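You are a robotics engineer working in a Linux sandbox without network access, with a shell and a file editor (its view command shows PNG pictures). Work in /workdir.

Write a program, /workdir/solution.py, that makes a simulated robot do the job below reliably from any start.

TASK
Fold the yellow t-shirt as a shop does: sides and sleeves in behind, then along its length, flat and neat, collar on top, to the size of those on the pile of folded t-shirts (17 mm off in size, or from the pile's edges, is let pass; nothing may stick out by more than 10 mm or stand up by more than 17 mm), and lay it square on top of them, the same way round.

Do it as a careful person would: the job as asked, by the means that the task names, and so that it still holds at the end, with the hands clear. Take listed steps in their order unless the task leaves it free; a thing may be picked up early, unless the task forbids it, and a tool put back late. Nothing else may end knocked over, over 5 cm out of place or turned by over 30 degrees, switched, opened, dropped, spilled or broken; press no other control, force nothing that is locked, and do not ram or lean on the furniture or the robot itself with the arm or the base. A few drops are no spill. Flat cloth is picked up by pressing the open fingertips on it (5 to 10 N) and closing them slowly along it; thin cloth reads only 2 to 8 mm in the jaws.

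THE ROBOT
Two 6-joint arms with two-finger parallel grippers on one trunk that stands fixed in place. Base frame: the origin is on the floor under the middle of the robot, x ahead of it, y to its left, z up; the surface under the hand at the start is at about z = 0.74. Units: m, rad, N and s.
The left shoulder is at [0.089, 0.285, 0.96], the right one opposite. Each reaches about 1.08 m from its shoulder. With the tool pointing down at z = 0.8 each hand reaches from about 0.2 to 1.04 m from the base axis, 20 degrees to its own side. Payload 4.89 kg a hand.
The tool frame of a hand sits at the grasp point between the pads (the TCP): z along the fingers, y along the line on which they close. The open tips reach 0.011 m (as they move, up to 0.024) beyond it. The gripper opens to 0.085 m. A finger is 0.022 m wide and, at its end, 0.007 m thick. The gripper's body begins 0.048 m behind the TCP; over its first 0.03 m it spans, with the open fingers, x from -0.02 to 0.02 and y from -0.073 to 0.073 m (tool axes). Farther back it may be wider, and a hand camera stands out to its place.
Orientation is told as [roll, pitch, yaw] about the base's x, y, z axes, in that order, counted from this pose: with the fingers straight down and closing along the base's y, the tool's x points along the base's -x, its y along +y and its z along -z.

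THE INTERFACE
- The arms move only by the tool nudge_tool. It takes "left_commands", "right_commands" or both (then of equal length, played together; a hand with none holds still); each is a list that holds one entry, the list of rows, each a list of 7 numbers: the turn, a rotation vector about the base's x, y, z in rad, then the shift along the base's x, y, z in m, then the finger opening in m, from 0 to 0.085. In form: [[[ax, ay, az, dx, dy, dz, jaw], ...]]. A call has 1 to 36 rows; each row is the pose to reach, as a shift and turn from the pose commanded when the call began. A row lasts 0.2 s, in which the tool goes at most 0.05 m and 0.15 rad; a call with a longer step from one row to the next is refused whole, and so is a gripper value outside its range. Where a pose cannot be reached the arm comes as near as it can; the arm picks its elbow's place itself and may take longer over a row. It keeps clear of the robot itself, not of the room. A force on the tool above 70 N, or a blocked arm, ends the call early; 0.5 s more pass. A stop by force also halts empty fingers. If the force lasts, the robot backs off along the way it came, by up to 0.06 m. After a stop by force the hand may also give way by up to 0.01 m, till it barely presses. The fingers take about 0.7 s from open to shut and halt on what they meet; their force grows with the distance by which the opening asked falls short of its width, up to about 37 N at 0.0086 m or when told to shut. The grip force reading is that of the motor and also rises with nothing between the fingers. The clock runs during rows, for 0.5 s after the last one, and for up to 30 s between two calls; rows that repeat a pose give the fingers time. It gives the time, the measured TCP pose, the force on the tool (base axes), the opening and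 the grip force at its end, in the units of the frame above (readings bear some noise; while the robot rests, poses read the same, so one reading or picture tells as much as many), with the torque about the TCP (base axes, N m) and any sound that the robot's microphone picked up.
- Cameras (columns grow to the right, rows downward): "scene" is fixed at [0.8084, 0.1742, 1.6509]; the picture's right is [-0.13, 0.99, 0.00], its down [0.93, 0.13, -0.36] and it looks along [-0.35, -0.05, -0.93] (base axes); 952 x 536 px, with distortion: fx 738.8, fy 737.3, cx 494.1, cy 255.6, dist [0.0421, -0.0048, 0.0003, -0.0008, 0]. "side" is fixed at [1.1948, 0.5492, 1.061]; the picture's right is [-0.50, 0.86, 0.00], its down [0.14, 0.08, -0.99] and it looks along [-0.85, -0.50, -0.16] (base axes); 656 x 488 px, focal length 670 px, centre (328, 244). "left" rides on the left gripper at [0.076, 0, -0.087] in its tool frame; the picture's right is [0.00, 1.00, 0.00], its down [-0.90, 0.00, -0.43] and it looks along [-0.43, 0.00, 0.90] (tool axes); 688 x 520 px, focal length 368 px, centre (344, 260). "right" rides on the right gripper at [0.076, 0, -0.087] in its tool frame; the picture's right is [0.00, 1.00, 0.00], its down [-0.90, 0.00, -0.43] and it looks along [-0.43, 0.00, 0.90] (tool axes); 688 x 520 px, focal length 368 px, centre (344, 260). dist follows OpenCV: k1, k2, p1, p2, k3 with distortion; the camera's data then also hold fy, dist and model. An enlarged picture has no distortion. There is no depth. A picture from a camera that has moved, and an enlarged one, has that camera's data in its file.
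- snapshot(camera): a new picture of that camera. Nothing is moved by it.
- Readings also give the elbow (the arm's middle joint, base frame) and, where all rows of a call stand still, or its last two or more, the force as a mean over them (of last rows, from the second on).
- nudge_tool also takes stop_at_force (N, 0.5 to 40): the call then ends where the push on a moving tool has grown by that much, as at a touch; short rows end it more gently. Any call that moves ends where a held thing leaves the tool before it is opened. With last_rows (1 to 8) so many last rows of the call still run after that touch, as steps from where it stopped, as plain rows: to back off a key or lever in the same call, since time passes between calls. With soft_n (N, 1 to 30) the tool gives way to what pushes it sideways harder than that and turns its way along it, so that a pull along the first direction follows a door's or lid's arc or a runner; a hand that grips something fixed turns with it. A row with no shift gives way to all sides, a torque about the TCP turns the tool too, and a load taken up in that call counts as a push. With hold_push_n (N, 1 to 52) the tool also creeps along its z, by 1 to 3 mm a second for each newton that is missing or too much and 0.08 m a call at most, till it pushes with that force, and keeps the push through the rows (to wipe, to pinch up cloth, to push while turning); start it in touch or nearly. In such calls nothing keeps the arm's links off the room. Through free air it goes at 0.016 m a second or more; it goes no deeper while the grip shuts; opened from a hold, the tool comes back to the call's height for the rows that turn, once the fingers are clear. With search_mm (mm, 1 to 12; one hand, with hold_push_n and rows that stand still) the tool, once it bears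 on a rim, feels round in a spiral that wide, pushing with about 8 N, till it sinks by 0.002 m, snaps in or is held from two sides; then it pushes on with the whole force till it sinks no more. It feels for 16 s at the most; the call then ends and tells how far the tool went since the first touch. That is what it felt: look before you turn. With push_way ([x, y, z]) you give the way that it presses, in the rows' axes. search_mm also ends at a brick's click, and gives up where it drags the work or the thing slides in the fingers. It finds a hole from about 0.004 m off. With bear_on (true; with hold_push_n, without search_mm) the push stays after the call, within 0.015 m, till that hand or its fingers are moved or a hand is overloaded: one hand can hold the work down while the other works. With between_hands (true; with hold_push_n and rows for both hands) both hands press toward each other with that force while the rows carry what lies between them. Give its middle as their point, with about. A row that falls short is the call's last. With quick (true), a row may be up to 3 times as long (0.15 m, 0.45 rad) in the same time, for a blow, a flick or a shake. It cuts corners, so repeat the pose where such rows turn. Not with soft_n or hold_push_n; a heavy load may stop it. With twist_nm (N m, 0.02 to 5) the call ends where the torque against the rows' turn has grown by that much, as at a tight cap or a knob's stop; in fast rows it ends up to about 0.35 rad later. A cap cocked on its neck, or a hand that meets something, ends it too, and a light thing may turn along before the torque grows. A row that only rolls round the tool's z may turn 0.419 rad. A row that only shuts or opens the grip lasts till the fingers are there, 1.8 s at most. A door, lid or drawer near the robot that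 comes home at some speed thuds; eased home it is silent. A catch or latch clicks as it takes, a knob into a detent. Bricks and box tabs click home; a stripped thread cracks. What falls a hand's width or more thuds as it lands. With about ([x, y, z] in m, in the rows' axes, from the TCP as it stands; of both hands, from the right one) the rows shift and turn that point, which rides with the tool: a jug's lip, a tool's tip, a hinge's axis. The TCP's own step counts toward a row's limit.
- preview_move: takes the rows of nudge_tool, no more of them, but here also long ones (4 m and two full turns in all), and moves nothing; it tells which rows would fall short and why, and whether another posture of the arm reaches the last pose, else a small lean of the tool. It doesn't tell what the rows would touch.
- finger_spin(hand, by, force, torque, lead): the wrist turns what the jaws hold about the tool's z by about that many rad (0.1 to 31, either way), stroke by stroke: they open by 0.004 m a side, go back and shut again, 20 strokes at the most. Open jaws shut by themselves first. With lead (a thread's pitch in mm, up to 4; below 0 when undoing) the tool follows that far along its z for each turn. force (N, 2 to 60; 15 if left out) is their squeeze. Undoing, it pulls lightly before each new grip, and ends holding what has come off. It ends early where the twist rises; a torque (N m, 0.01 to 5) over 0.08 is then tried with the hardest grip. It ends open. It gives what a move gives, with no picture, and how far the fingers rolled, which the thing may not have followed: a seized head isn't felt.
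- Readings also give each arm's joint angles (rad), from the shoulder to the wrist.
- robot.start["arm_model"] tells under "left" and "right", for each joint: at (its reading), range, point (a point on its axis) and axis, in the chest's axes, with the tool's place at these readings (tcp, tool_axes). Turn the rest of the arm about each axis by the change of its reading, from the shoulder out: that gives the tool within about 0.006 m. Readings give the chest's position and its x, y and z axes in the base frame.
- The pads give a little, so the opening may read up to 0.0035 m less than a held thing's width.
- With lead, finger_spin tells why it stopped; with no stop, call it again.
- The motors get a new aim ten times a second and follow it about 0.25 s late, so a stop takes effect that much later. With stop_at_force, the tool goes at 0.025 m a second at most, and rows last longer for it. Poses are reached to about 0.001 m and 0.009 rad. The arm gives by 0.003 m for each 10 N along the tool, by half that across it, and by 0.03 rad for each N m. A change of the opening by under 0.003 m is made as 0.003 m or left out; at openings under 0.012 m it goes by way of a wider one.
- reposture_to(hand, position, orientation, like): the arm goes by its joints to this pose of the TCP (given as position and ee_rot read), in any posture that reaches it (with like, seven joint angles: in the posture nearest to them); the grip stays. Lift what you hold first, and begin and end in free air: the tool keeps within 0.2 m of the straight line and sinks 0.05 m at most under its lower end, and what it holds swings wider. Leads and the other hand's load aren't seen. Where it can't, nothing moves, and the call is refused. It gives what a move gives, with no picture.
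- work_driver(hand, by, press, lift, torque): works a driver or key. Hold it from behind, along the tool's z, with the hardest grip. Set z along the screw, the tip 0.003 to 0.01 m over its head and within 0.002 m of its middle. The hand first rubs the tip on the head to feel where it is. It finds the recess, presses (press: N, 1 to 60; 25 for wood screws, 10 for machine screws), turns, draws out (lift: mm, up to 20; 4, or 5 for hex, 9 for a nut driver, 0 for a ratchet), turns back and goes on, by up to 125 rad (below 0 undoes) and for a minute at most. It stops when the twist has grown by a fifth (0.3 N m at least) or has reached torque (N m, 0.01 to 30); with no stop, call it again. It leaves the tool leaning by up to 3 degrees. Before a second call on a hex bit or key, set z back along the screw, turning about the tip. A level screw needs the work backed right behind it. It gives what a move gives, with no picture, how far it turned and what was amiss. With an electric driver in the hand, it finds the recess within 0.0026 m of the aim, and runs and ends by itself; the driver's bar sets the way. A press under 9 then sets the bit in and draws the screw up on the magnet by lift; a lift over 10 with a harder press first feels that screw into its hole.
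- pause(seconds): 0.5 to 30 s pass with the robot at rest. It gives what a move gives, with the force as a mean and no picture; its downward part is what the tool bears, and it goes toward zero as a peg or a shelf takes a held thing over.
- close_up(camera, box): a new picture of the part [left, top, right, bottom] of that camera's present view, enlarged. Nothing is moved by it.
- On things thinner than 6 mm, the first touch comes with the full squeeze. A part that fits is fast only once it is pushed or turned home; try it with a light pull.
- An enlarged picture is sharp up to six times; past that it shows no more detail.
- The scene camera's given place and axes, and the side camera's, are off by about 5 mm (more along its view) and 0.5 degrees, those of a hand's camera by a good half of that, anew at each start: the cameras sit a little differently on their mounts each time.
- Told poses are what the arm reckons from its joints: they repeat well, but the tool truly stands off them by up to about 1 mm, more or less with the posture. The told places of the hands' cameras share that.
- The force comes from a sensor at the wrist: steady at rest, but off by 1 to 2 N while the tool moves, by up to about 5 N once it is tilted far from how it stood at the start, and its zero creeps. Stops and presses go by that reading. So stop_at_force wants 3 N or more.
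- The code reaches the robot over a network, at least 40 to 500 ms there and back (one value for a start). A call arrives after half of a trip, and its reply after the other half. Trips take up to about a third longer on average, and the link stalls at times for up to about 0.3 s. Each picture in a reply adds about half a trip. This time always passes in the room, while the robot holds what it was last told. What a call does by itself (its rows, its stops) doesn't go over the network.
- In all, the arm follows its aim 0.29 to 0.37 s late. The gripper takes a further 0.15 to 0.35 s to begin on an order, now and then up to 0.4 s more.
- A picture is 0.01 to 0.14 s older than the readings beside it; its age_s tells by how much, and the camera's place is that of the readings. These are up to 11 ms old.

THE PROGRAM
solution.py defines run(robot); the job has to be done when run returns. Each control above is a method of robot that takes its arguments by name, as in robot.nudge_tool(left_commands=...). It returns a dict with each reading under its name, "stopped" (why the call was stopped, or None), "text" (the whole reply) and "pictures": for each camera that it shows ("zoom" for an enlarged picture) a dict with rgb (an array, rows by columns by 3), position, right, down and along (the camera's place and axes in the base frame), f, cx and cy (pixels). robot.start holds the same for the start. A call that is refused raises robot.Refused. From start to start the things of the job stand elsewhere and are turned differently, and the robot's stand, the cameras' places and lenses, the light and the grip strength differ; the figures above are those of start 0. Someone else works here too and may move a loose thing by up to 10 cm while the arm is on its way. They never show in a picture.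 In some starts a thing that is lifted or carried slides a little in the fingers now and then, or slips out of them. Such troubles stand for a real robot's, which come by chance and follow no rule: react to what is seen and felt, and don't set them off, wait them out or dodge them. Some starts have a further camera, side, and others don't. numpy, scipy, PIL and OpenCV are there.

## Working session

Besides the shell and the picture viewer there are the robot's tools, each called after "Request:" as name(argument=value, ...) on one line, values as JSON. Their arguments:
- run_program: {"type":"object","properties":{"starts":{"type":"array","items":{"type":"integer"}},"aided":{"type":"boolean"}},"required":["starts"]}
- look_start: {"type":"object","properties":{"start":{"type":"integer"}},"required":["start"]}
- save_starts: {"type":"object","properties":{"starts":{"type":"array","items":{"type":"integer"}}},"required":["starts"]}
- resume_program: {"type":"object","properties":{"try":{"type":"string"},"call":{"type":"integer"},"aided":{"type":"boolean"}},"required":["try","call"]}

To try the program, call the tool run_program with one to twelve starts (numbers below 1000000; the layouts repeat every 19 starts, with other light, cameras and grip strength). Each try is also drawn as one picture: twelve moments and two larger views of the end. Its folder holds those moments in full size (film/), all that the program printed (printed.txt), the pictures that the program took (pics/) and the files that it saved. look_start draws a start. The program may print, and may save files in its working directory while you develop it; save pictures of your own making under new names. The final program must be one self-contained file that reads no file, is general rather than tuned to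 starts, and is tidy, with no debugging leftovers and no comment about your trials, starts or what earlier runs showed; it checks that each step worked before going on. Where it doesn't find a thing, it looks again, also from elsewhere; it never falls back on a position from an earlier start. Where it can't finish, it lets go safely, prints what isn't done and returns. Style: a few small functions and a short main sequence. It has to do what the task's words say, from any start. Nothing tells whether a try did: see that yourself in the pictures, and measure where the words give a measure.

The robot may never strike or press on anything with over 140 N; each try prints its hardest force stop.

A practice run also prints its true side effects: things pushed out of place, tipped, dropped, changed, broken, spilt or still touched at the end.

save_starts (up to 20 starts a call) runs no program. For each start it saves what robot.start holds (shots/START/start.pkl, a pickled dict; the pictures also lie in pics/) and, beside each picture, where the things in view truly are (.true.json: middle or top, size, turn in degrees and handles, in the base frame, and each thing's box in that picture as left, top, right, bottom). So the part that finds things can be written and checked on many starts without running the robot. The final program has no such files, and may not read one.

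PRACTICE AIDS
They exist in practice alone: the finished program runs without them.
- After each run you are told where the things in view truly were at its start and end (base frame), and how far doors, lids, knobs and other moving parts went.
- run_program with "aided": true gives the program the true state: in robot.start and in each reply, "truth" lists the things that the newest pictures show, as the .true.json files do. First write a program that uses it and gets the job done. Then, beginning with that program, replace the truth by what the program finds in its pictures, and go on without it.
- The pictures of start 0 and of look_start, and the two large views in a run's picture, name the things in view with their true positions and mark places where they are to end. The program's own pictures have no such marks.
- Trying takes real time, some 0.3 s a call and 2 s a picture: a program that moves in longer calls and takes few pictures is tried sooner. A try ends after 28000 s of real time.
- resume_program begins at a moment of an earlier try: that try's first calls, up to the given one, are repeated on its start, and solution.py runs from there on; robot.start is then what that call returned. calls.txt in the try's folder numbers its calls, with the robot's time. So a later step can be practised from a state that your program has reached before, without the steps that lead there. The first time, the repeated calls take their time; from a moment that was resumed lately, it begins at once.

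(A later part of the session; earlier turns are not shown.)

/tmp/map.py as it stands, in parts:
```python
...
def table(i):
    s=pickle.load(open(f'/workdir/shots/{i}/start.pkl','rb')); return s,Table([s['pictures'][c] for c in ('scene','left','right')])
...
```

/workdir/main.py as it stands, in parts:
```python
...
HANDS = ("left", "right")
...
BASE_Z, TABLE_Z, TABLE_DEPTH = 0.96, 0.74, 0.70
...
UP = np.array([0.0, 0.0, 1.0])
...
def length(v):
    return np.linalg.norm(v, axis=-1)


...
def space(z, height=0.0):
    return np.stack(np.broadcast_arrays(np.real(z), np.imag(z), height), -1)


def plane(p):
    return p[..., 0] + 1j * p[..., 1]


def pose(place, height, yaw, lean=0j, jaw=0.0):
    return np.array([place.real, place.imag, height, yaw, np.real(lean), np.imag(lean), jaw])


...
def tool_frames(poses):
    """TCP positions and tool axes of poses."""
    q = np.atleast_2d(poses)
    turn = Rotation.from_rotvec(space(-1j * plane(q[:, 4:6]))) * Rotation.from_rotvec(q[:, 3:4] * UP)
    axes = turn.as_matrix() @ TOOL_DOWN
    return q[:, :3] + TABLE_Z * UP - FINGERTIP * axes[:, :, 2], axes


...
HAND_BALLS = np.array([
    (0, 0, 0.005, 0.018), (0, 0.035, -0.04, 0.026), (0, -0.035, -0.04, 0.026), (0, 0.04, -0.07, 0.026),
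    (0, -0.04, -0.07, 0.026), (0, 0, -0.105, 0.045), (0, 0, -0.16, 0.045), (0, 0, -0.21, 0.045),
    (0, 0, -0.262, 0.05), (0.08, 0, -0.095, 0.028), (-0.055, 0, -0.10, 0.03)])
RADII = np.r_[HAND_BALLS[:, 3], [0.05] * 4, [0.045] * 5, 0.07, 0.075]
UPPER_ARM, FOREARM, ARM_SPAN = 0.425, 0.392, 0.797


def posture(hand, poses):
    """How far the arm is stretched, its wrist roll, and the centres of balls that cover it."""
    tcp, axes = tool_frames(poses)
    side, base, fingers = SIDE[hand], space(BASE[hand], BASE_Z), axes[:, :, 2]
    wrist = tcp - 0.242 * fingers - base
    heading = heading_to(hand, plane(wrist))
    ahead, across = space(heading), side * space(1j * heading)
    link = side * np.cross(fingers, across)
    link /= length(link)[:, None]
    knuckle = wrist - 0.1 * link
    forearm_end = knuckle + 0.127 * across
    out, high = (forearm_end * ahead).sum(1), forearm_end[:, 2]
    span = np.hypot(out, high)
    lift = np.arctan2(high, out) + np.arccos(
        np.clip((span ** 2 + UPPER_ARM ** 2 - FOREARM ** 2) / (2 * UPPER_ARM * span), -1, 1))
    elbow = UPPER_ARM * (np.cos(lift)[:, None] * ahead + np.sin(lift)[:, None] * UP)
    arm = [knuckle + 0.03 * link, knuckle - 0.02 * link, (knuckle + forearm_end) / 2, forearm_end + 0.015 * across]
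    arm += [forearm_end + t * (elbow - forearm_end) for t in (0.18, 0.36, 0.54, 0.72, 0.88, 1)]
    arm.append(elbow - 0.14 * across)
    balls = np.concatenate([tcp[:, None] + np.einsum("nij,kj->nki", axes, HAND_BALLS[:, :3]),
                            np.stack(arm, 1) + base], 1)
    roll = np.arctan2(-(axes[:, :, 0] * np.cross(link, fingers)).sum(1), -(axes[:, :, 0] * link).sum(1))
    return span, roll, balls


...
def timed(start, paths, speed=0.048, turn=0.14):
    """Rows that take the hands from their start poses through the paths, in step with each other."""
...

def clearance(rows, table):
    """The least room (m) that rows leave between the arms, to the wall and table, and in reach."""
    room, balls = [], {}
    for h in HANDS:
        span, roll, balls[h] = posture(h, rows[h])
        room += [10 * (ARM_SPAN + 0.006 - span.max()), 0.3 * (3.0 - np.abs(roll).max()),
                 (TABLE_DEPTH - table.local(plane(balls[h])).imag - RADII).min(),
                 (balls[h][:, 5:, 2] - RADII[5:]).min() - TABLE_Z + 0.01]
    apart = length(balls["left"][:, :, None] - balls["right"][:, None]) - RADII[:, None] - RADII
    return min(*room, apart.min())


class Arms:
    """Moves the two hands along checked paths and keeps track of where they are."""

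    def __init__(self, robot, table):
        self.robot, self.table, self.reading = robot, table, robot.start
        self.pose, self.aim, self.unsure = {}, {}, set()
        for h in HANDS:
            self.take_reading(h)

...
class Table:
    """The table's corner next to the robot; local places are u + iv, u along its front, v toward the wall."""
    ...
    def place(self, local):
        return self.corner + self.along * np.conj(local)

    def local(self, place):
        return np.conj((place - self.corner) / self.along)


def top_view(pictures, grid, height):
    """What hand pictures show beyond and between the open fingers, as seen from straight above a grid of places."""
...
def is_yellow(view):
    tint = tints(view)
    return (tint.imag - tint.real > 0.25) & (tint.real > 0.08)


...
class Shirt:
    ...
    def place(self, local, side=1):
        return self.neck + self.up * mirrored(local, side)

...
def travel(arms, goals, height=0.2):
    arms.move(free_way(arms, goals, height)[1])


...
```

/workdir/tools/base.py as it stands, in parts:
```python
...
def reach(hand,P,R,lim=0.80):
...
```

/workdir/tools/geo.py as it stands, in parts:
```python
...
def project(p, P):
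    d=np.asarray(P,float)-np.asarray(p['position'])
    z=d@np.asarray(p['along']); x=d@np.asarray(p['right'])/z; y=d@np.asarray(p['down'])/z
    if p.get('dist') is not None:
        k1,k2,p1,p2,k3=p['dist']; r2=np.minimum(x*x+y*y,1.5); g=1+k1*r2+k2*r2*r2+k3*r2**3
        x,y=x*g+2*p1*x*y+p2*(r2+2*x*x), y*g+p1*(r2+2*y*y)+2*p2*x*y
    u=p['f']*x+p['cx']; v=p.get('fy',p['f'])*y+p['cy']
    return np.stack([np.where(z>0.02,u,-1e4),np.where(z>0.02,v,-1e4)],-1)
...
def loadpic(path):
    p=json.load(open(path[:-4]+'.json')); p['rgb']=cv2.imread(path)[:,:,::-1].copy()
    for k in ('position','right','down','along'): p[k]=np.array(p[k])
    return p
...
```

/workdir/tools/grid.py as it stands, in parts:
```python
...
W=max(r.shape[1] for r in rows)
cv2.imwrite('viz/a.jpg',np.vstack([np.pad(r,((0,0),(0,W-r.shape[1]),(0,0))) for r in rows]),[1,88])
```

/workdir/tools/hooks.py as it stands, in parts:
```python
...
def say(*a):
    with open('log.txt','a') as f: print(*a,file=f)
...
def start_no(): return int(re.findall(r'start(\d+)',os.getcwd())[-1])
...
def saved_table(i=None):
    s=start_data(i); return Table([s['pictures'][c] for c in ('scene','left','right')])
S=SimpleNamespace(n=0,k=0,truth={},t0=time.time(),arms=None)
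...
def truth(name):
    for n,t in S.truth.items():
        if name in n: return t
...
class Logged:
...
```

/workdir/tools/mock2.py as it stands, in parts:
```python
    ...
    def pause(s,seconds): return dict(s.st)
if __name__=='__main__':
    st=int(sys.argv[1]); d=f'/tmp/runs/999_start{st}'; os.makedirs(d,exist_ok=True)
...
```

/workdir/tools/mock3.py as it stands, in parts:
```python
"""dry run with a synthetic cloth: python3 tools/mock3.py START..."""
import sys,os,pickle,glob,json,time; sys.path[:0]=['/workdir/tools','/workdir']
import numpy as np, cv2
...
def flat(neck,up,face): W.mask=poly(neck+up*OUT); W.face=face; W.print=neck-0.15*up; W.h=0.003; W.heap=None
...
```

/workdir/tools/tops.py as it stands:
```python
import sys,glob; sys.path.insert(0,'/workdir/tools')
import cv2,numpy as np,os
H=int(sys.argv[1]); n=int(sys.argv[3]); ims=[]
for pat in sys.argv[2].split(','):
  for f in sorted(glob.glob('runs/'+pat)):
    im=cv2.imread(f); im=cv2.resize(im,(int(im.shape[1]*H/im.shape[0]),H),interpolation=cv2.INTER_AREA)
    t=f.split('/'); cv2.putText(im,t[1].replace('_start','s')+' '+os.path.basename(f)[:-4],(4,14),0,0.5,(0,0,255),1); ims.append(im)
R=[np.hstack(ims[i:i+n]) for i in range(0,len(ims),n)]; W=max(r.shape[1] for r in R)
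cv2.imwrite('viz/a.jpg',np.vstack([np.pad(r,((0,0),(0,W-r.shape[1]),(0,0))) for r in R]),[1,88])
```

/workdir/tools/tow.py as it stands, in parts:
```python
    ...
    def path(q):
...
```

```bash
cd /workdir; cat tools/geo.py | head -40; for s in 2 21 3 13; do echo == $s; grep -n "snapshot\|close_up\|BOX" runs/027_start$s/log.txt | tail -42 | cut -c1-110 | awk '{printf "%s | ", $0} /BOX/{print ""}' | sed "s/snapshot {'camera': //g; s/survey<[a-z_<]*//g; s/look_down_on<[a-z_<]*/L/g; s/close_up[^|]*/Z/g; s/[0-9]*://g"; done; ls runs/027_start2/pics | tail -60 | grep png | tr '\n' ' '
```

```text
import numpy as np, cv2, pickle, json
def project(p, P):
    d=np.asarray(P,float)-np.asarray(p['position'])
    z=d@np.asarray(p['along']); x=d@np.asarray(p['right'])/z; y=d@np.asarray(p['down'])/z
    if p.get('dist') is not None:
        k1,k2,p1,p2,k3=p['dist']; r2=np.minimum(x*x+y*y,1.5); g=1+k1*r2+k2*r2*r2+k3*r2**3
        x,y=x*g+2*p1*x*y+p2*(r2+2*x*x), y*g+p1*(r2+2*y*y)+2*p2*x*y
    u=p['f']*x+p['cx']; v=p.get('fy',p['f'])*y+p['cy']
    return np.stack([np.where(z>0.02,u,-1e4),np.where(z>0.02,v,-1e4)],-1)
def ortho(p,x0,x1,y0,y1,res,z=0.74):
    # image: up=+x, left=+y
    xs=np.arange(x1,x0,-res); ys=np.arange(y1,y0,-res)
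    X,Y=np.meshgrid(xs,ys,indexing='ij')
    uv=project(p,np.stack([X,Y,np.full_like(X,z)],-1)).astype(np.float32)
    im=cv2.remap(p['rgb'],uv[...,0],uv[...,1],cv2.INTER_LINEAR)
    h,w=p['rgb'].shape[:2]
    ok=(uv[...,0]>=0)&(uv[...,0]<w-1)&(uv[...,1]>=0)&(uv[...,1]<h-1)
    return im,ok
def loadpic(path):
    p=json.load(open(path[:-4]+'.json')); p['rgb']=cv2.imread(path)[:,:,::-1].copy()
    for k in ('position','right','down','along'): p[k]=np.array(p[k])
    return p
def rays(p,uv):
    uv=np.asarray(uv,float); x=(uv[...,0]-p['cx'])/p['f']; y=(uv[...,1]-p['cy'])/p.get('fy',p['f'])
    if p.get('dist') is not None:
        q=cv2.undistortPoints(np.stack([x,y],-1).reshape(-1,1,2),np.eye(3),np.array(p['dist'],float)).reshape(uv.shape); x,y=q[...,0],q[...,1]
    return x[...,None]*p['right']+y[...,None]*p['down']+p['along']
def hit(p,uv,z=0.74):
    d=rays(p,uv); return p['position']+d*((z-p['position'][2])/d[...,2])[...,None]
== 2
[48] 'right'}  | [58] 'right'}  | [60] 'right'}  | [68] 'right'}  | [70] 'right'}  | [78] 'right'}  | [80] 'right'}  |    BOX strip 0.432 x 0.184 extent [-0.217 -0.103  0.095] top 0.773 local (0.261+0.26j) | 
[88] 'right'}  | [90] 'right'}  | [92] 'right'} L |    BOX bundle 0.216 x 0.184 extent [-0.11  -0.094  0.098] top 0.785 local (0.107+0.227j) | 
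[93] Z| [97] 'side'} top | [101] 'side'} top | [105] 'side'} top | [107] 'right'}  | [109] 'right'}  | [111] 'right'} L |    BOX patted 0.215 x 0.182 extent [-0.11  -0.093  0.098] top 0.784 local (0.106+0.227j) | 
[112] Z| [114] 'right'}  | [116] 'left'} L | [118] 'left'} L | [124] 'right'}  | [126] 'right'}  | [128] 'left'} L |    BOX lined 0.214 x 0.184 extent [-0.109 -0.093  0.099] top 0.785 local (0.345+0.24j) | 
[132] Z| [134] Z| [136] Z| [140] Z| [145] 'right'}  | [147] 'right'}  | [149] 'left'} L |    BOX onpile 0.213 x 0.196 extent [-0.111 -0.102  0.104] top 0.820 local (0.631+0.153j) | 
[150] Z| [156] 'right'}  | [158] 'right'}  | [160] 'left'} L |    BOX onpile 0.214 x 0.195 extent [-0.111 -0.101  0.104] top 0.821 local (0.632+0.154j) | 
[161] Z| == 21
[60] 'right'}  | [68] 'right'}  | [70] 'right'}  | [78] 'right'}  | [80] 'right'}  |    BOX strip 0.432 x 0.188 extent [-0.219 -0.099  0.097] top 0.784 local (0.245+0.272j) | 
[86] 'right'}  | [88] 'right'}  | [96] 'right'}  | [98] 'right'}  | [100] 'right'} L |    BOX bundle 0.226 x 0.185 extent [-0.116 -0.096  0.101] top 0.784 local (0.076+0.213j) | 
[101] Z| [105] 'side'} top | [109] 'side'} top | [113] 'side'} top | [115] 'right'}  | [117] 'right'}  | [119] 'right'} L |    BOX patted 0.226 x 0.186 extent [-0.116 -0.096  0.101] top 0.775 local (0.075+0.213j) | 
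[120] Z| [122] 'right'}  | [124] 'left'} L | [126] 'left'} L | [132] 'right'}  | [134] 'right'}  | [136] 'left'} L |    BOX lined 0.226 x 0.184 extent [-0.115 -0.094  0.099] top 0.776 local (0.338+0.24j) | 
[140] Z| [142] Z| [144] Z| [148] Z| [153] 'right'}  | [155] 'right'}  | [157] 'left'} L |    BOX onpile 0.224 x 0.194 extent [-0.115 -0.098  0.098] top 0.818 local (0.618+0.176j) | 
[158] Z| [164] 'right'}  | [166] 'right'}  | [168] 'left'} L |    BOX onpile 0.223 x 0.194 extent [-0.115 -0.098  0.099] top 0.818 local (0.624+0.173j) | 
[169] Z| == 3
[48] 'right'}  | [58] 'right'}  | [60] 'right'}  | [68] 'right'}  | [70] 'right'}  | [78] 'right'}  | [80] 'right'}  |    BOX strip 0.431 x 0.190 extent [-0.221 -0.101  0.097] top 0.783 local (0.276+0.229j) | 
[88] 'right'}  | [90] 'right'}  | [92] 'right'} L |    BOX bundle 0.222 x 0.196 extent [-0.113 -0.099  0.112] top 0.792 local (0.108+0.178j) | 
[93] Z| [97] 'side'} top | [101] 'side'} top | [105] 'side'} top | [107] 'right'}  | [109] 'right'}  | [111] 'right'} L |    BOX patted 0.224 x 0.196 extent [-0.114 -0.099  0.11 ] top 0.791 local (0.107+0.178j) | 
[112] Z| [114] 'right'}  | [116] 'left'} L | [118] 'left'} L | [124] 'right'}  | [126] 'right'}  | [128] 'left'} L |    BOX lined 0.224 x 0.195 extent [-0.114 -0.099  0.101] top 0.791 local (0.421+0.163j) | 
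[132] Z| [134] Z| [136] Z| [140] Z| [145] 'right'}  | [147] 'right'}  | [149] 'left'} L |    BOX onpile 0.217 x 0.210 extent [-0.11  -0.106  0.122] top 0.829 local (0.708+0.213j) | 
[150] Z| [156] 'right'}  | [158] 'right'}  | [160] 'left'} L |    BOX onpile 0.220 x 0.210 extent [-0.112 -0.106  0.123] top 0.833 local (0.71+0.215j) | 
[161] Z| == 13
[2] 'right'}  | [4] 'left'} L | [6] 'left'} L | [8] 'right'}  | [10] 'right'}  | [12] 'left'} L | [22] 'right'}  | [24] 'right'}  | [34] 'right'}  | [36] 'right'}  | [44] 'right'}  | [46] 'right'}  | [54] 'right'}  | [56] 'right'}  | [64] 'right'}  | [66] 'right'}  |    BOX strip 0.437 x 0.195 extent [-0.222 -0.104  0.102] top 0.782 local (0.257+0.271j) | 
[72] 'right'}  | [74] 'right'}  | [82] 'right'}  | [84] 'right'}  | [86] 'right'} L |    BOX bundle 0.220 x 0.197 extent [-0.113 -0.101  0.1  ] top 0.791 local (0.084+0.229j) | 
[87] Z| [91] 'side'} top | [95] 'side'} top | [99] 'side'} top | [101] 'right'}  | [103] 'right'}  | [105] 'right'} L |    BOX patted 0.220 x 0.197 extent [-0.113 -0.1    0.1  ] top 0.790 local (0.085+0.229j) | 
[106] Z| [108] 'right'}  | [110] 'left'} L | [112] 'left'} L | [118] 'right'}  | [120] 'right'}  | [122] 'left'} L |    BOX lined 0.224 x 0.200 extent [-0.115 -0.102  0.102] top 0.789 local (0.38+0.114j) | 
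104_right.png 114_right.png 116_right.png 118_right.png 119_zoom.png 124_side.png 128_side.png 133_side.png 135_right.png 137_right.png 140_right.png 141_zoom.png 143_right.png 145_left.png 147_left.png 154_right.png 156_right.png 159_left.png 163_zoom.png 165_zoom.png 167_zoom.png 172_zoom.png 177_right.png 180_right.png 182_left.png 183_zoom.png 190_right.png 192_right.png 194_left.png 195_zoom.png 
```

```bash
cd /workdir; cat > tools/relief.py <<'E'
"""relief.py 'runglob' 'boxname,..' -> viz/a.jpg : stereo relief of each logged BOX"""
import sys,glob,re; sys.path.insert(0,'/workdir/tools')
from hooks import *
from geo import loadpic
def groups(d):
    files=[f for f in sorted(glob.glob(d+'/pics/*.png')) if re.search('(left|right).png',f) and '/000_' not in f]
    k=0; out=[]
    for l in open(d+'/log.txt'):
        if re.search(r"snapshot \{'camera': '(left|right)",l): k+=1
        m=re.match(r'   BOX (\S+) .*top (\S+) local (\S+)',l)
        if m: out.append((m[1],float(m[2]),complex(m[3]),files[:k]))
    return out
def relief(pics,grid,low,high):
    hs=np.arange(low,high,0.001); score=[]
    for h in hs:
        V=[]
        for p in pics:
            g=cv2.remap(p['rgb'].astype(np.float32).sum(2),*project(p,space(grid,TABLE_Z+h)),cv2.INTER_LINEAR)
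            g=cv2.GaussianBlur(g,(0,0),0.9)-cv2.GaussianBlur(g,(0,0),3); V.append(g/np.sqrt(cv2.GaussianBlur(g*g,(0,0),4)+0.3))
        score.append(cv2.GaussianBlur(sum(a*b for a,b in combinations(V,2)),(0,0),4))
    score=np.array(score); return hs[score.argmax(0)],score.max(0)
if __name__=='__main__':
  rows=[]
  for d in sorted(glob.glob('runs/'+sys.argv[1])):
    t=saved_table(int(d.split('start')[1])); row=[]
    for name,top,loc,files in groups(d):
        if name not in sys.argv[2].split(','): continue
        n=2 if name=='strip' else 3
        pics=[loadpic(f) for f in files[-n:]]; base=.042 if name=='onpile' else 0
        R=.24 if name=='strip' else .16
        grid=t.place(loc+np.add.outer(np.arange(R,-R,-.001),1j*np.arange(-R,R,.001)))
        H,S_=relief(pics,grid,base-.005,base+.06); view=top_view(pics,grid,base+.02); m=is_yellow(view)
        im=cv2.applyColorMap(np.clip((H-base)/.05*255,0,255).astype(np.uint8),cv2.COLORMAP_JET); im[~m]=0
        me=cv2.erode(m.astype(np.uint8),np.ones((15,15)))>0
        cv2.putText(im,'%s %s top %.0f'%(d[5:].replace('_start','s'),name,1000*(top-.74-base)),(2,14),0,.5,(255,255,255),1)
        cv2.putText(im,'med %.0f p90 %.0f'%tuple(1000*(np.percentile(H[me],[50,90])-base)),(2,im.shape[0]-6),0,.5,(255,255,255),1)
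        row+= [cv2.resize(x,(280,280),interpolation=cv2.INTER_AREA) for x in (view[...,::-1],im)]
    if row: rows.append(np.hstack(row))
  W=max(r.shape[1] for r in rows); cv2.imwrite('viz/a.jpg',np.vstack([np.pad(r,((0,0),(0,W-r.shape[1]),(0,0))) for r in rows]),[1,88])
E
python3 tools/relief.py '027_start*' strip,bundle,lined; cp viz/a.jpg viz/b.jpg
```

```text
(no output)
```

View /workdir/viz/b.jpg

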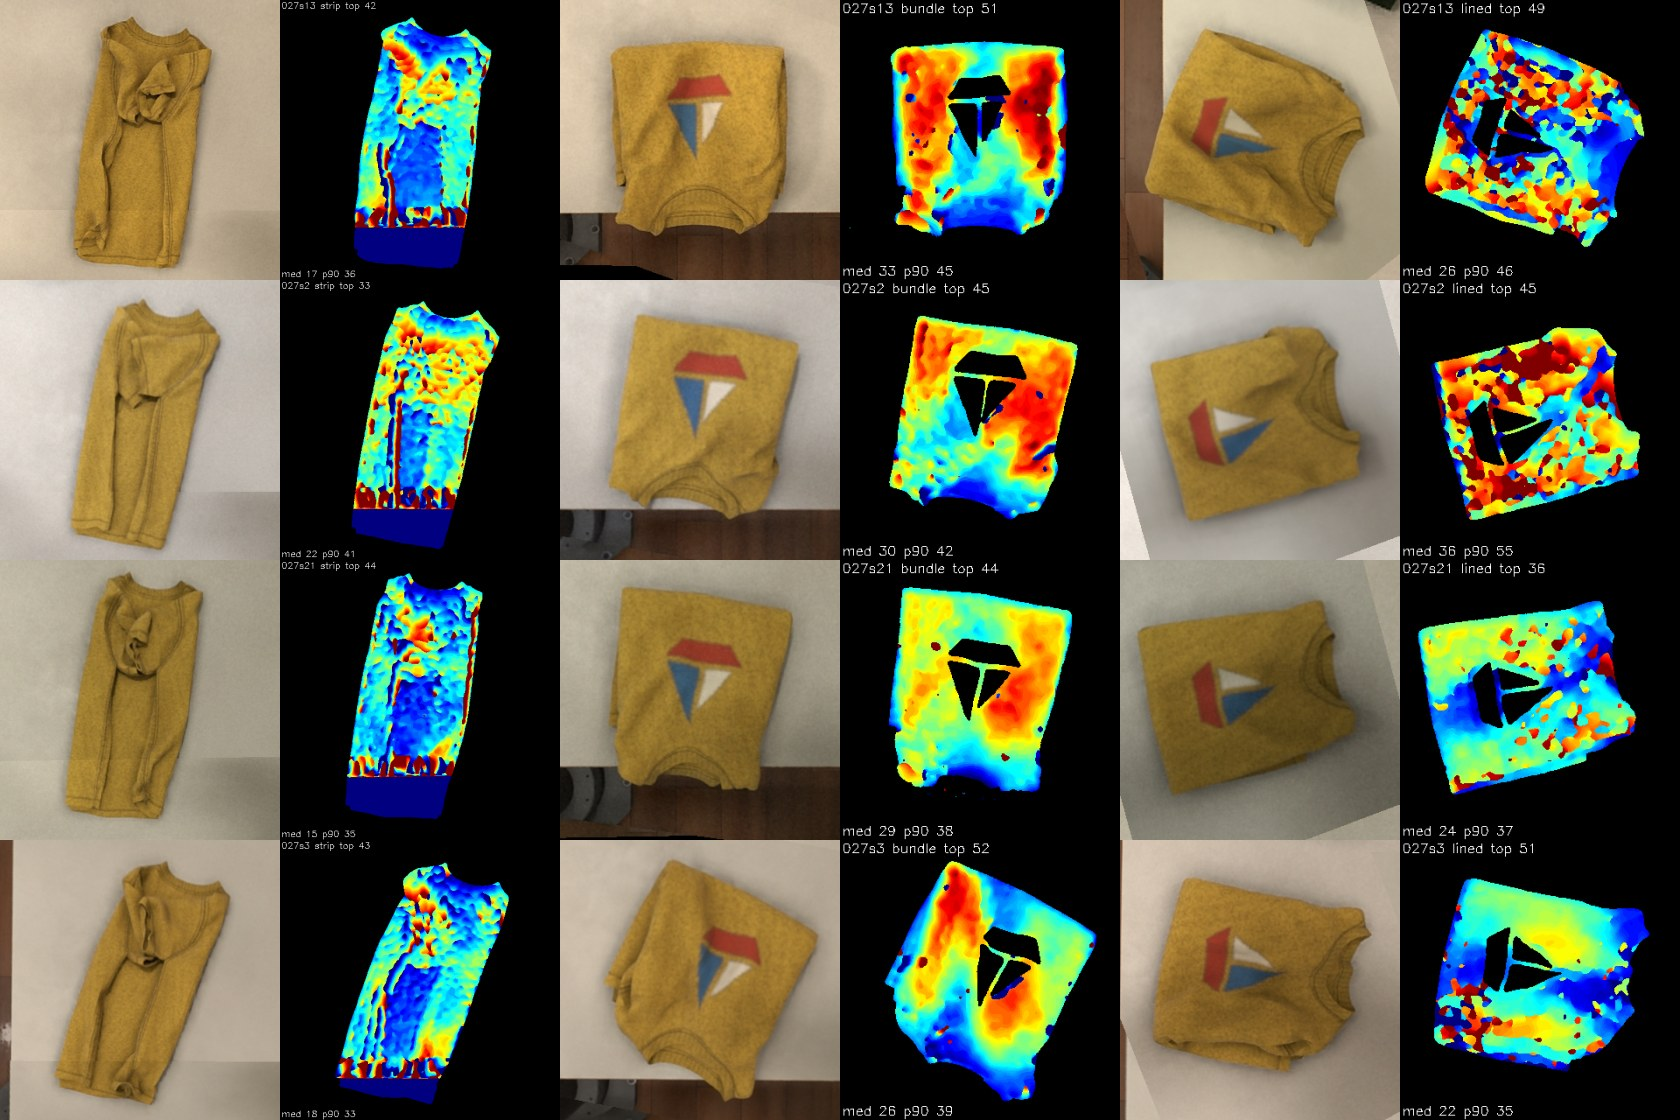

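```bash
cd /workdir; python3 tools/tops.py 400 '027_start2/top*lined*,027_start2/top18*,027_start21/top*lined*,027_start21/top18*,027_start3/top*lined*,027_start3/top18*,027_start3/top19*' 4
```

```text
(no output)
```

View /workdir/viz/a.jpg

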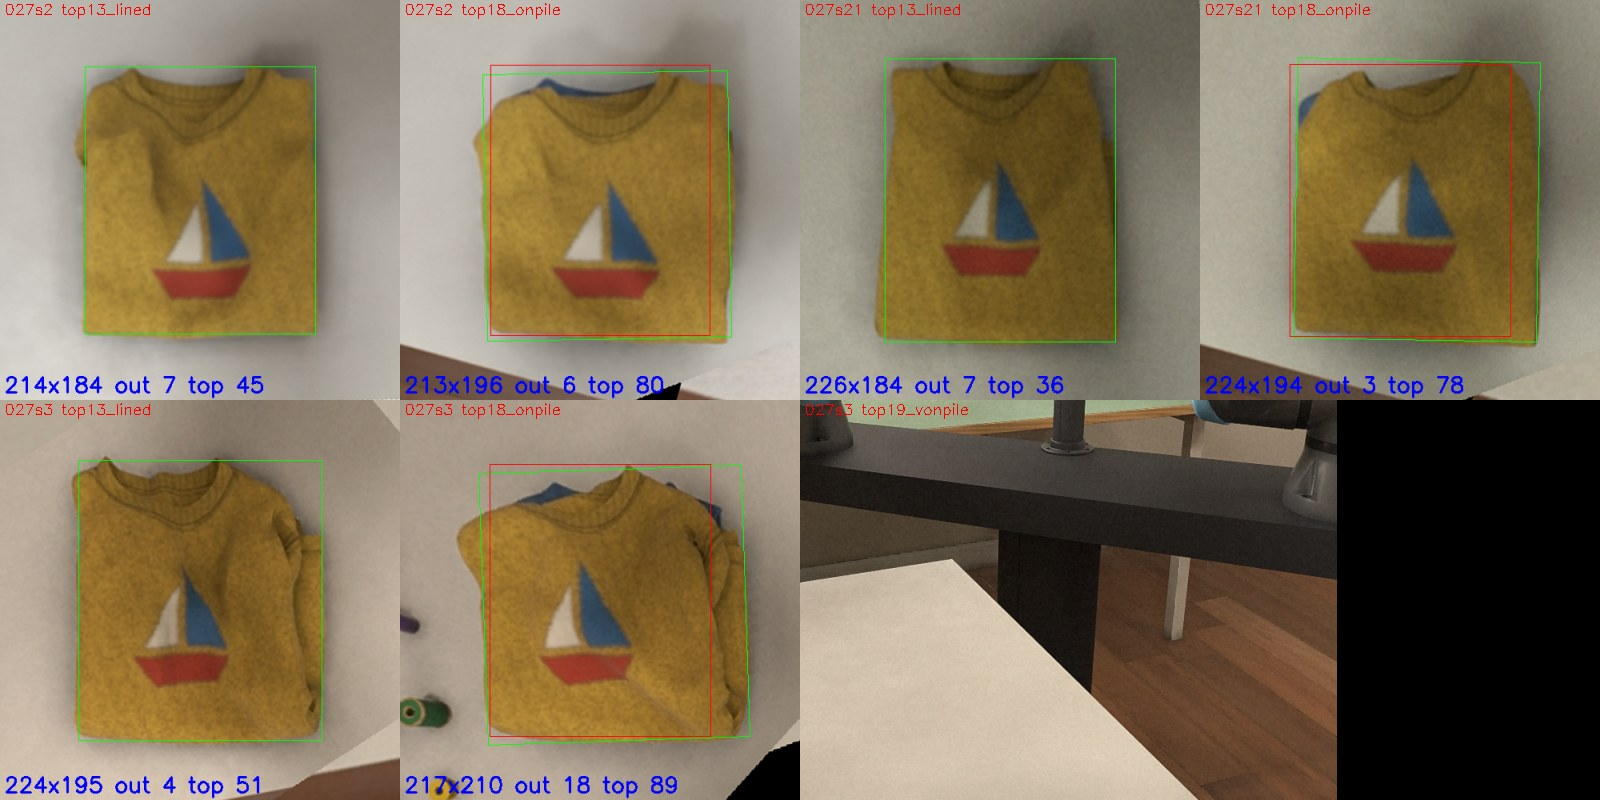

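```bash
cd /workdir; cat > tools/chain.py <<'E'
"""chain.py 'runglob' -> flat shirt, first fold, strip, bundle, onpile per run"""
import sys,glob,cv2,numpy as np,os,re
H=int(sys.argv[2]) if len(sys.argv)>2 else 300; rows=[]
for d in sorted([d for g in sys.argv[1].split(',') for d in glob.glob('runs/'+g)],key=lambda d:(d.split('_')[0],int(d.split('start')[1]))):
    fs=sorted(glob.glob(d+'/top*.png')); k=[i for i,f in enumerate(fs) if 'strip' in f]
    if not k: continue
    k=k[-1]; flat=[i for i,f in enumerate(fs[:k]) if 'flat' in f]
    pick=[fs[flat[-1]] if flat else fs[k-3],fs[k-2],fs[k]]+[f for f in fs[k:] if re.search(r'\d_bundle',f)][-1:]+[f for f in fs[k:] if re.search(r'\d_onpile',f)][-1:]
    ims=[]
    for f in pick:
        im=cv2.imread(f)
        if 'shirt' in f: im=im[:620,:640]
        im=cv2.resize(im,(H,H),interpolation=cv2.INTER_AREA); cv2.putText(im,d[5:].replace('_start','s')+' '+os.path.basename(f)[3:-4],(4,14),0,0.45,(0,0,255),1); ims.append(im)
    rows.append(np.hstack(ims))
W=max(r.shape[1] for r in rows)
cv2.imwrite('viz/a.jpg',np.vstack([np.pad(r,((0,0),(0,W-r.shape[1]),(0,0))) for r in rows]),[1,88])
E
python3 tools/chain.py '027_start*' 380
```

```text
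(no output)
```

View /workdir/viz/a.jpg

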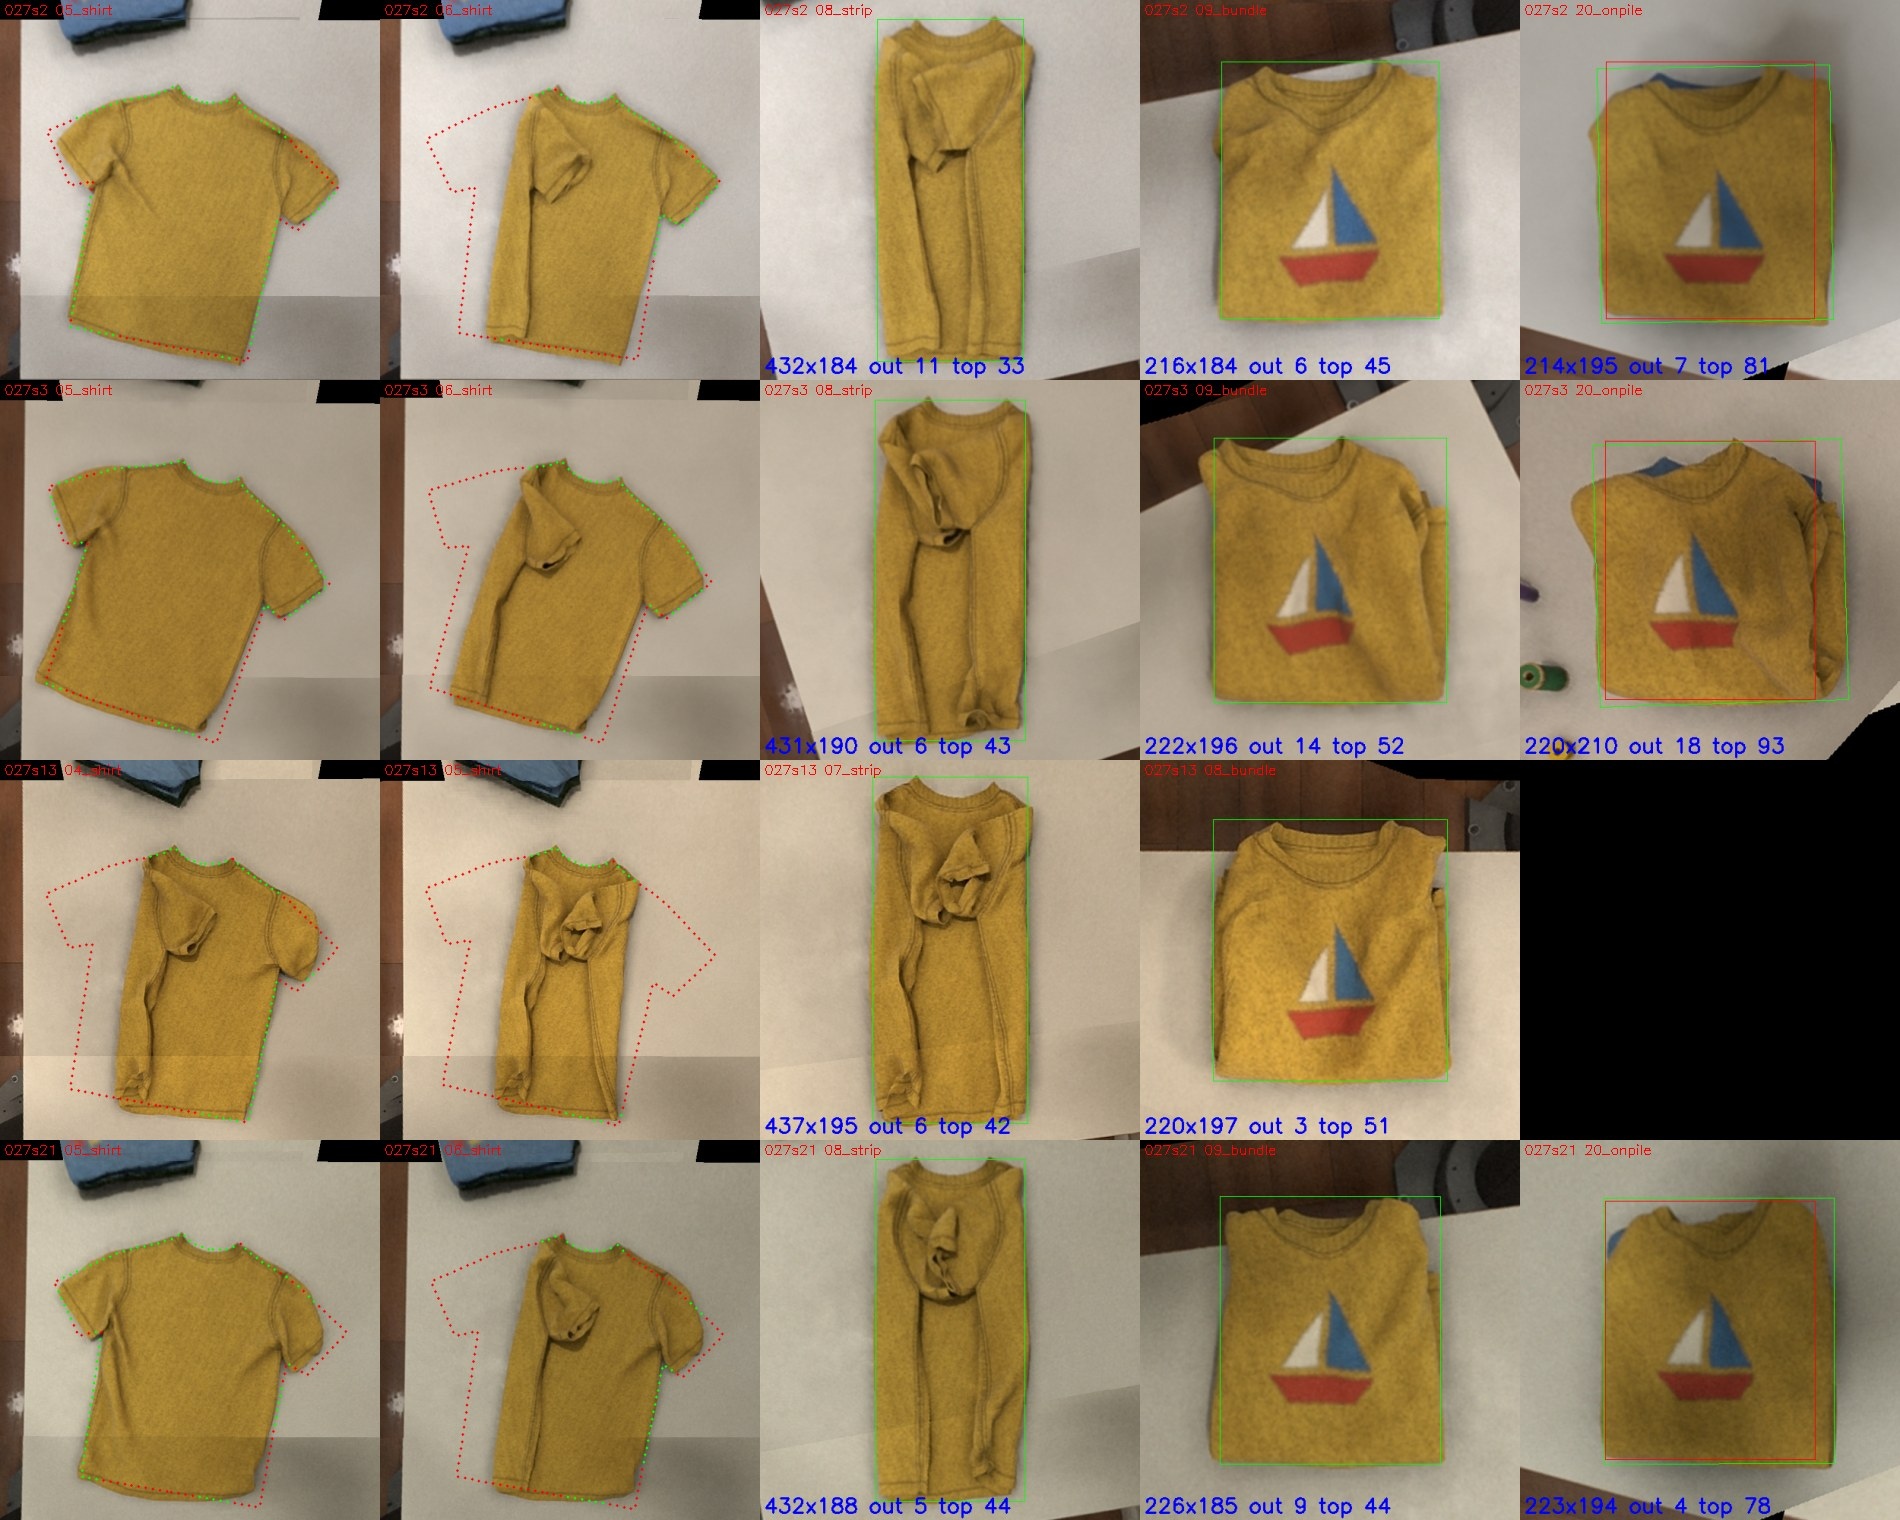

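```bash
cd /workdir; cp main.py tools/main_v27.py; python3 - <<'E'
s=open('main.py').read()
s=s.replace('''RADII = np.r_[HAND_BALLS[:, 3], [0.05] * 4, [0.045] * 5, 0.07, 0.075]
UPPER_ARM, FOREARM, ARM_SPAN = 0.425, 0.392, 0.797
''','''RADII = np.r_[HAND_BALLS[:, 3], [0.05] * 4, [0.045] * 5, 0.07, 0.075, [0.055] * 4, 0.075, 0.07, 0.07]
WRIST, SHOULDER = slice(0, 14), slice(-6, None)
UPPER_ARM, FOREARM, LEAST_SPAN, ARM_SPAN = 0.425, 0.392, 0.14, 0.797
BEAM_FRONT, BEAM_TOP, MAST = 0.17, 0.80, 0.06 + 0j
''')
s=s.replace('''    arm.append(elbow - 0.14 * across)
''','''    arm += [t * elbow - 0.14 * across for t in (1, 0.8, 0.6, 0.4, 0.2, 0)] + [0 * elbow, 0 * elbow - 0.1 * UP]
''')
old=s[s.index('def clearance'):s.index('class Arms')]
new='''def gap(balls, radii, others, other_radii):
    return (length(balls[:, :, None] - others[:, None]) - radii[:, None] - other_radii).min()


def clearance(rows, table):
    """The least room (m) that rows leave to the robot itself, to the wall and table, and in reach."""
    room, balls = [], {}
    for h in HANDS:
        span, roll, balls[h] = posture(h, rows[h])
        wrist = balls[h][:, WRIST]
        over_beam = np.hypot(np.maximum(0, wrist[..., 0] - BEAM_FRONT), np.maximum(0, wrist[..., 2] - BEAM_TOP))
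        room += [10 * (ARM_SPAN + 0.006 - span.max()), span.min() - LEAST_SPAN, 0.3 * (3.0 - np.abs(roll).max()),
                 (TABLE_DEPTH - table.local(plane(balls[h])).imag - RADII).min(),
                 (balls[h][:, 5:, 2] - RADII[5:]).min() - TABLE_Z + 0.01,
                 (np.minimum(over_beam, np.abs(plane(wrist) - MAST) - 0.03) - RADII[WRIST]).min(),
                 gap(wrist, RADII[WRIST], balls[h][:, SHOULDER], RADII[SHOULDER])]
    return min(*room, gap(balls["left"], RADII, balls["right"], RADII))


'''
s=s.replace(old,new)
open('main.py','w').write(s)
E
cat > solution.py <<'E'
import sys; sys.path.insert(0,'/workdir/tools')
from hooks import *
import pickle
def run(robot):
    st=start_no(); rng=np.random.default_rng(st)
    raw=robot; robot=Logged(robot)
    arms = Arms(robot, Table([robot.start["pictures"][camera] for camera in ("scene", *HANDS)]))
    say(json.dumps(truth('yellow'))); say(json.dumps([t for n,t in S.truth.items() if 'yellow' not in n][:3]))
    out=[]
    for k in range(3):
        y=(-.15,-.4,.1)[k]
        travel(arms,{'left':pose(.5+(y+.2)*1j,.25,-.5,jaw=.02),'right':pose(.55+(y-.2)*1j,.25,0,jaw=.02)})
        for i in range(60):
            goal={}
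            for h in HANDS:
                q=arms.aim[h]; lean=rng.uniform(0,.8)*np.exp(1j*rng.normal()*1.0)
                goal[h]=pose(complex(rng.uniform(.15,.5),q[1]+rng.normal()*.12),rng.choice([.02,.02,.1,.4]),q[3]+rng.normal()*.8,lean,.02) if rng.random()<.7 else q
            rows=timed(arms.aim,{h:[goal[h]] for h in HANDS},.015,.05); cmd={}
            for h in HANDS:
                part=rows[h][:36]; rows[h]=part
                tcp,axes=tool_frames(np.vstack([arms.pose[h],part])); turns=Rotation.from_matrix(axes[1:]@axes[0].T).as_rotvec()
                cmd[h+'_commands']=[np.c_[turns,tcp[1:]-tcp[0],part[:,6]].tolist()]
            try: r=raw.preview_move(**cmd); out.append((rows,r['text']))
            except raw.Refused as e: out.append((rows,'REFUSED '+str(e)))
    pickle.dump(out,open('prev.pkl','wb'))
E
```

```text
(no output)
```

Request:
run_program(starts=[8,27,46], aided=true)

```text
start 8: the program ran to its end; ended at 21 s after 183 calls; force stops 0; side effects: none; picture: runs/028_start8/film.png
truly, at the start (base frame, m): yellow t-shirt middle [0.655, -0.515, 0.766], its own corners (two of the hem, then the upper outer ends) [[0.657, -0.534, 0.741], [0.695, -0.479, 0.741], [0.719, -0.444, 0.745], [0.616, -0.606, 0.741]], the middle of its top edge [0.76, -0.467, 0.741], 24% lying open
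truly, at the end (base frame, m): yellow t-shirt middle [0.655, -0.515, 0.766], its own corners (two of the hem, then the upper outer ends) [[0.657, -0.534, 0.741], [0.695, -0.479, 0.741], [0.719, -0.444, 0.745], [0.616, -0.606, 0.741]], the middle of its top edge [0.76, -0.467, 0.741], 24% lying open

start 27: the program ran to its end; ended at 25 s after 183 calls; force stops 0; side effects: none; picture: runs/028_start27/film.png
truly, at the start (base frame, m): yellow t-shirt middle [0.655, -0.515, 0.766], its own corners (two of the hem, then the upper outer ends) [[0.657, -0.534, 0.741], [0.695, -0.479, 0.741], [0.719, -0.444, 0.745], [0.616, -0.606, 0.741]], the middle of its top edge [0.76, -0.467, 0.741], 24% lying open
truly, at the end (base frame, m): yellow t-shirt middle [0.655, -0.515, 0.766], its own corners (two of the hem, then the upper outer ends) [[0.657, -0.534, 0.741], [0.695, -0.479, 0.741], [0.719, -0.444, 0.745], [0.616, -0.606, 0.741]], the middle of its top edge [0.76, -0.467, 0.741], 24% lying open

start 46: the program ran to its end; ended at 63 s after 183 calls; force stops 0; side effects: none; picture: runs/028_start46/film.png
truly, at the start (base frame, m): yellow t-shirt middle [0.655, -0.515, 0.766], its own corners (two of the hem, then the upper outer ends) [[0.657, -0.534, 0.741], [0.695, -0.479, 0.741], [0.719, -0.444, 0.745], [0.616, -0.606, 0.741]], the middle of its top edge [0.76, -0.467, 0.741], 24% lying open
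truly, at the end (base frame, m): yellow t-shirt middle [0.655, -0.515, 0.766], its own corners (two of the hem, then the upper outer ends) [[0.657, -0.534, 0.741], [0.695, -0.479, 0.741], [0.719, -0.444, 0.745], [0.616, -0.606, 0.741]], the middle of its top edge [0.76, -0.467, 0.741], 24% lying open
```

```bash
cd /workdir; grep -v "^\[" runs/028_start8/log.txt | cut -c1-1800; python3 - <<'E'
import pickle,glob,re,collections
o=[x for f in glob.glob('runs/028_start*/prev.pkl') for x in pickle.load(open(f,'rb'))]
c=collections.Counter(re.sub(r'[-\d.]+','#',t)[:260] for r,t in o)
for k,v in c.most_common(12): print(v,repr(k))
print([t for r,t in o if 'short' in t][3])
E
```

```text
begin Sat Dec 26 08:21:53 2026
{"name": "yellow t-shirt", "centre": [0.655, -0.515, 0.766], "corners": [[0.642, -0.399, 0.745], [0.558, -0.491, 0.771], [0.614, -0.644, 0.747], [0.769, -0.501, 0.748]], "top_z": 0.813, "own_corners": [[0.657, -0.534, 0.741], [0.695, -0.479, 0.741], [0.719, -0.444, 0.745], [0.616, -0.606, 0.741]], "lies_open": 0.24, "neck": [0.76, -0.467, 0.741]}
336 'every row is in reach'
9 "right hand would fall short: row #, # (row #: the arm would meet the robot's body; short by # m and # rad; no clear posture reaches the last pose from here; it does with the tool turned by [#, #, #] rad about the base axes)"
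8 "right hand would fall short: row #, #, #, # (row #: the arm would meet the robot's body; short by # m and # rad; another posture of the arm reaches the last pose)"
6 "right hand would fall short: row #, #, #, #, #, # (row #: the arm would meet the robot's body; short by # m and # rad; no clear posture reaches the last pose from here; it does with the tool turned by [#, #, #] rad about the base axes)"
5 "right hand would fall short: row #, #, #, #, #, #, #, # (row #: the arm would meet the robot's body; short by # m and # rad; no clear posture reaches the last pose from here; it does with the tool turned by [#, #, #] rad about the base axes)"
5 "right hand would fall short: row #, #, # (row #: the arm would meet the robot's body; short by # m and # rad; no clear posture reaches the last pose from here; it does with the tool turned by [#, #, #] rad about the base axes)"
4 "right hand would fall short: row #, #, #, #, #, #, # (row #: the arm would meet the robot's body; short by # m and # rad; no clear posture reaches the last pose from here; it does with the tool turned by [#, #, #] rad about the base axes)"
4 "right hand would fall short: row #, #, #, #, #, # (row #: the arm would meet the robot's body; short by # m and # rad; another posture of the arm reaches the last pose)"
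4 "right hand would fall short: row # (row #: the arm would meet the robot's body; short by # m and # rad; no clear posture reaches the last pose from here)"
4 "left hand would fall short: row #, #, #, #, #, #, #, #, #, # (row #: the arm would meet the robot's body; short by # m and # rad; no clear posture reaches the last pose from here; it does with the tool turned by [#, #, #] rad about the base axes)"
4 "right hand would fall short: row #, #, #, #, # (row #: the arm would meet the robot's body; short by # m and # rad; another posture of the arm reaches the last pose)"
4 "left hand would fall short: row #, #, #, #, #, # (row #: the arm would meet the robot's body; short by # m and # rad; another posture of the arm reaches the last pose)"
right hand would fall short: row 22, 23, 24, 25, 26, 27, 28 (row 22: the arm would meet the robot's body; short by 0.004 m and 0.017 rad; no clear posture reaches the last pose from here; it does with the tool turned by [-0.244, -0.087, 0.0] rad about the base axes)
```

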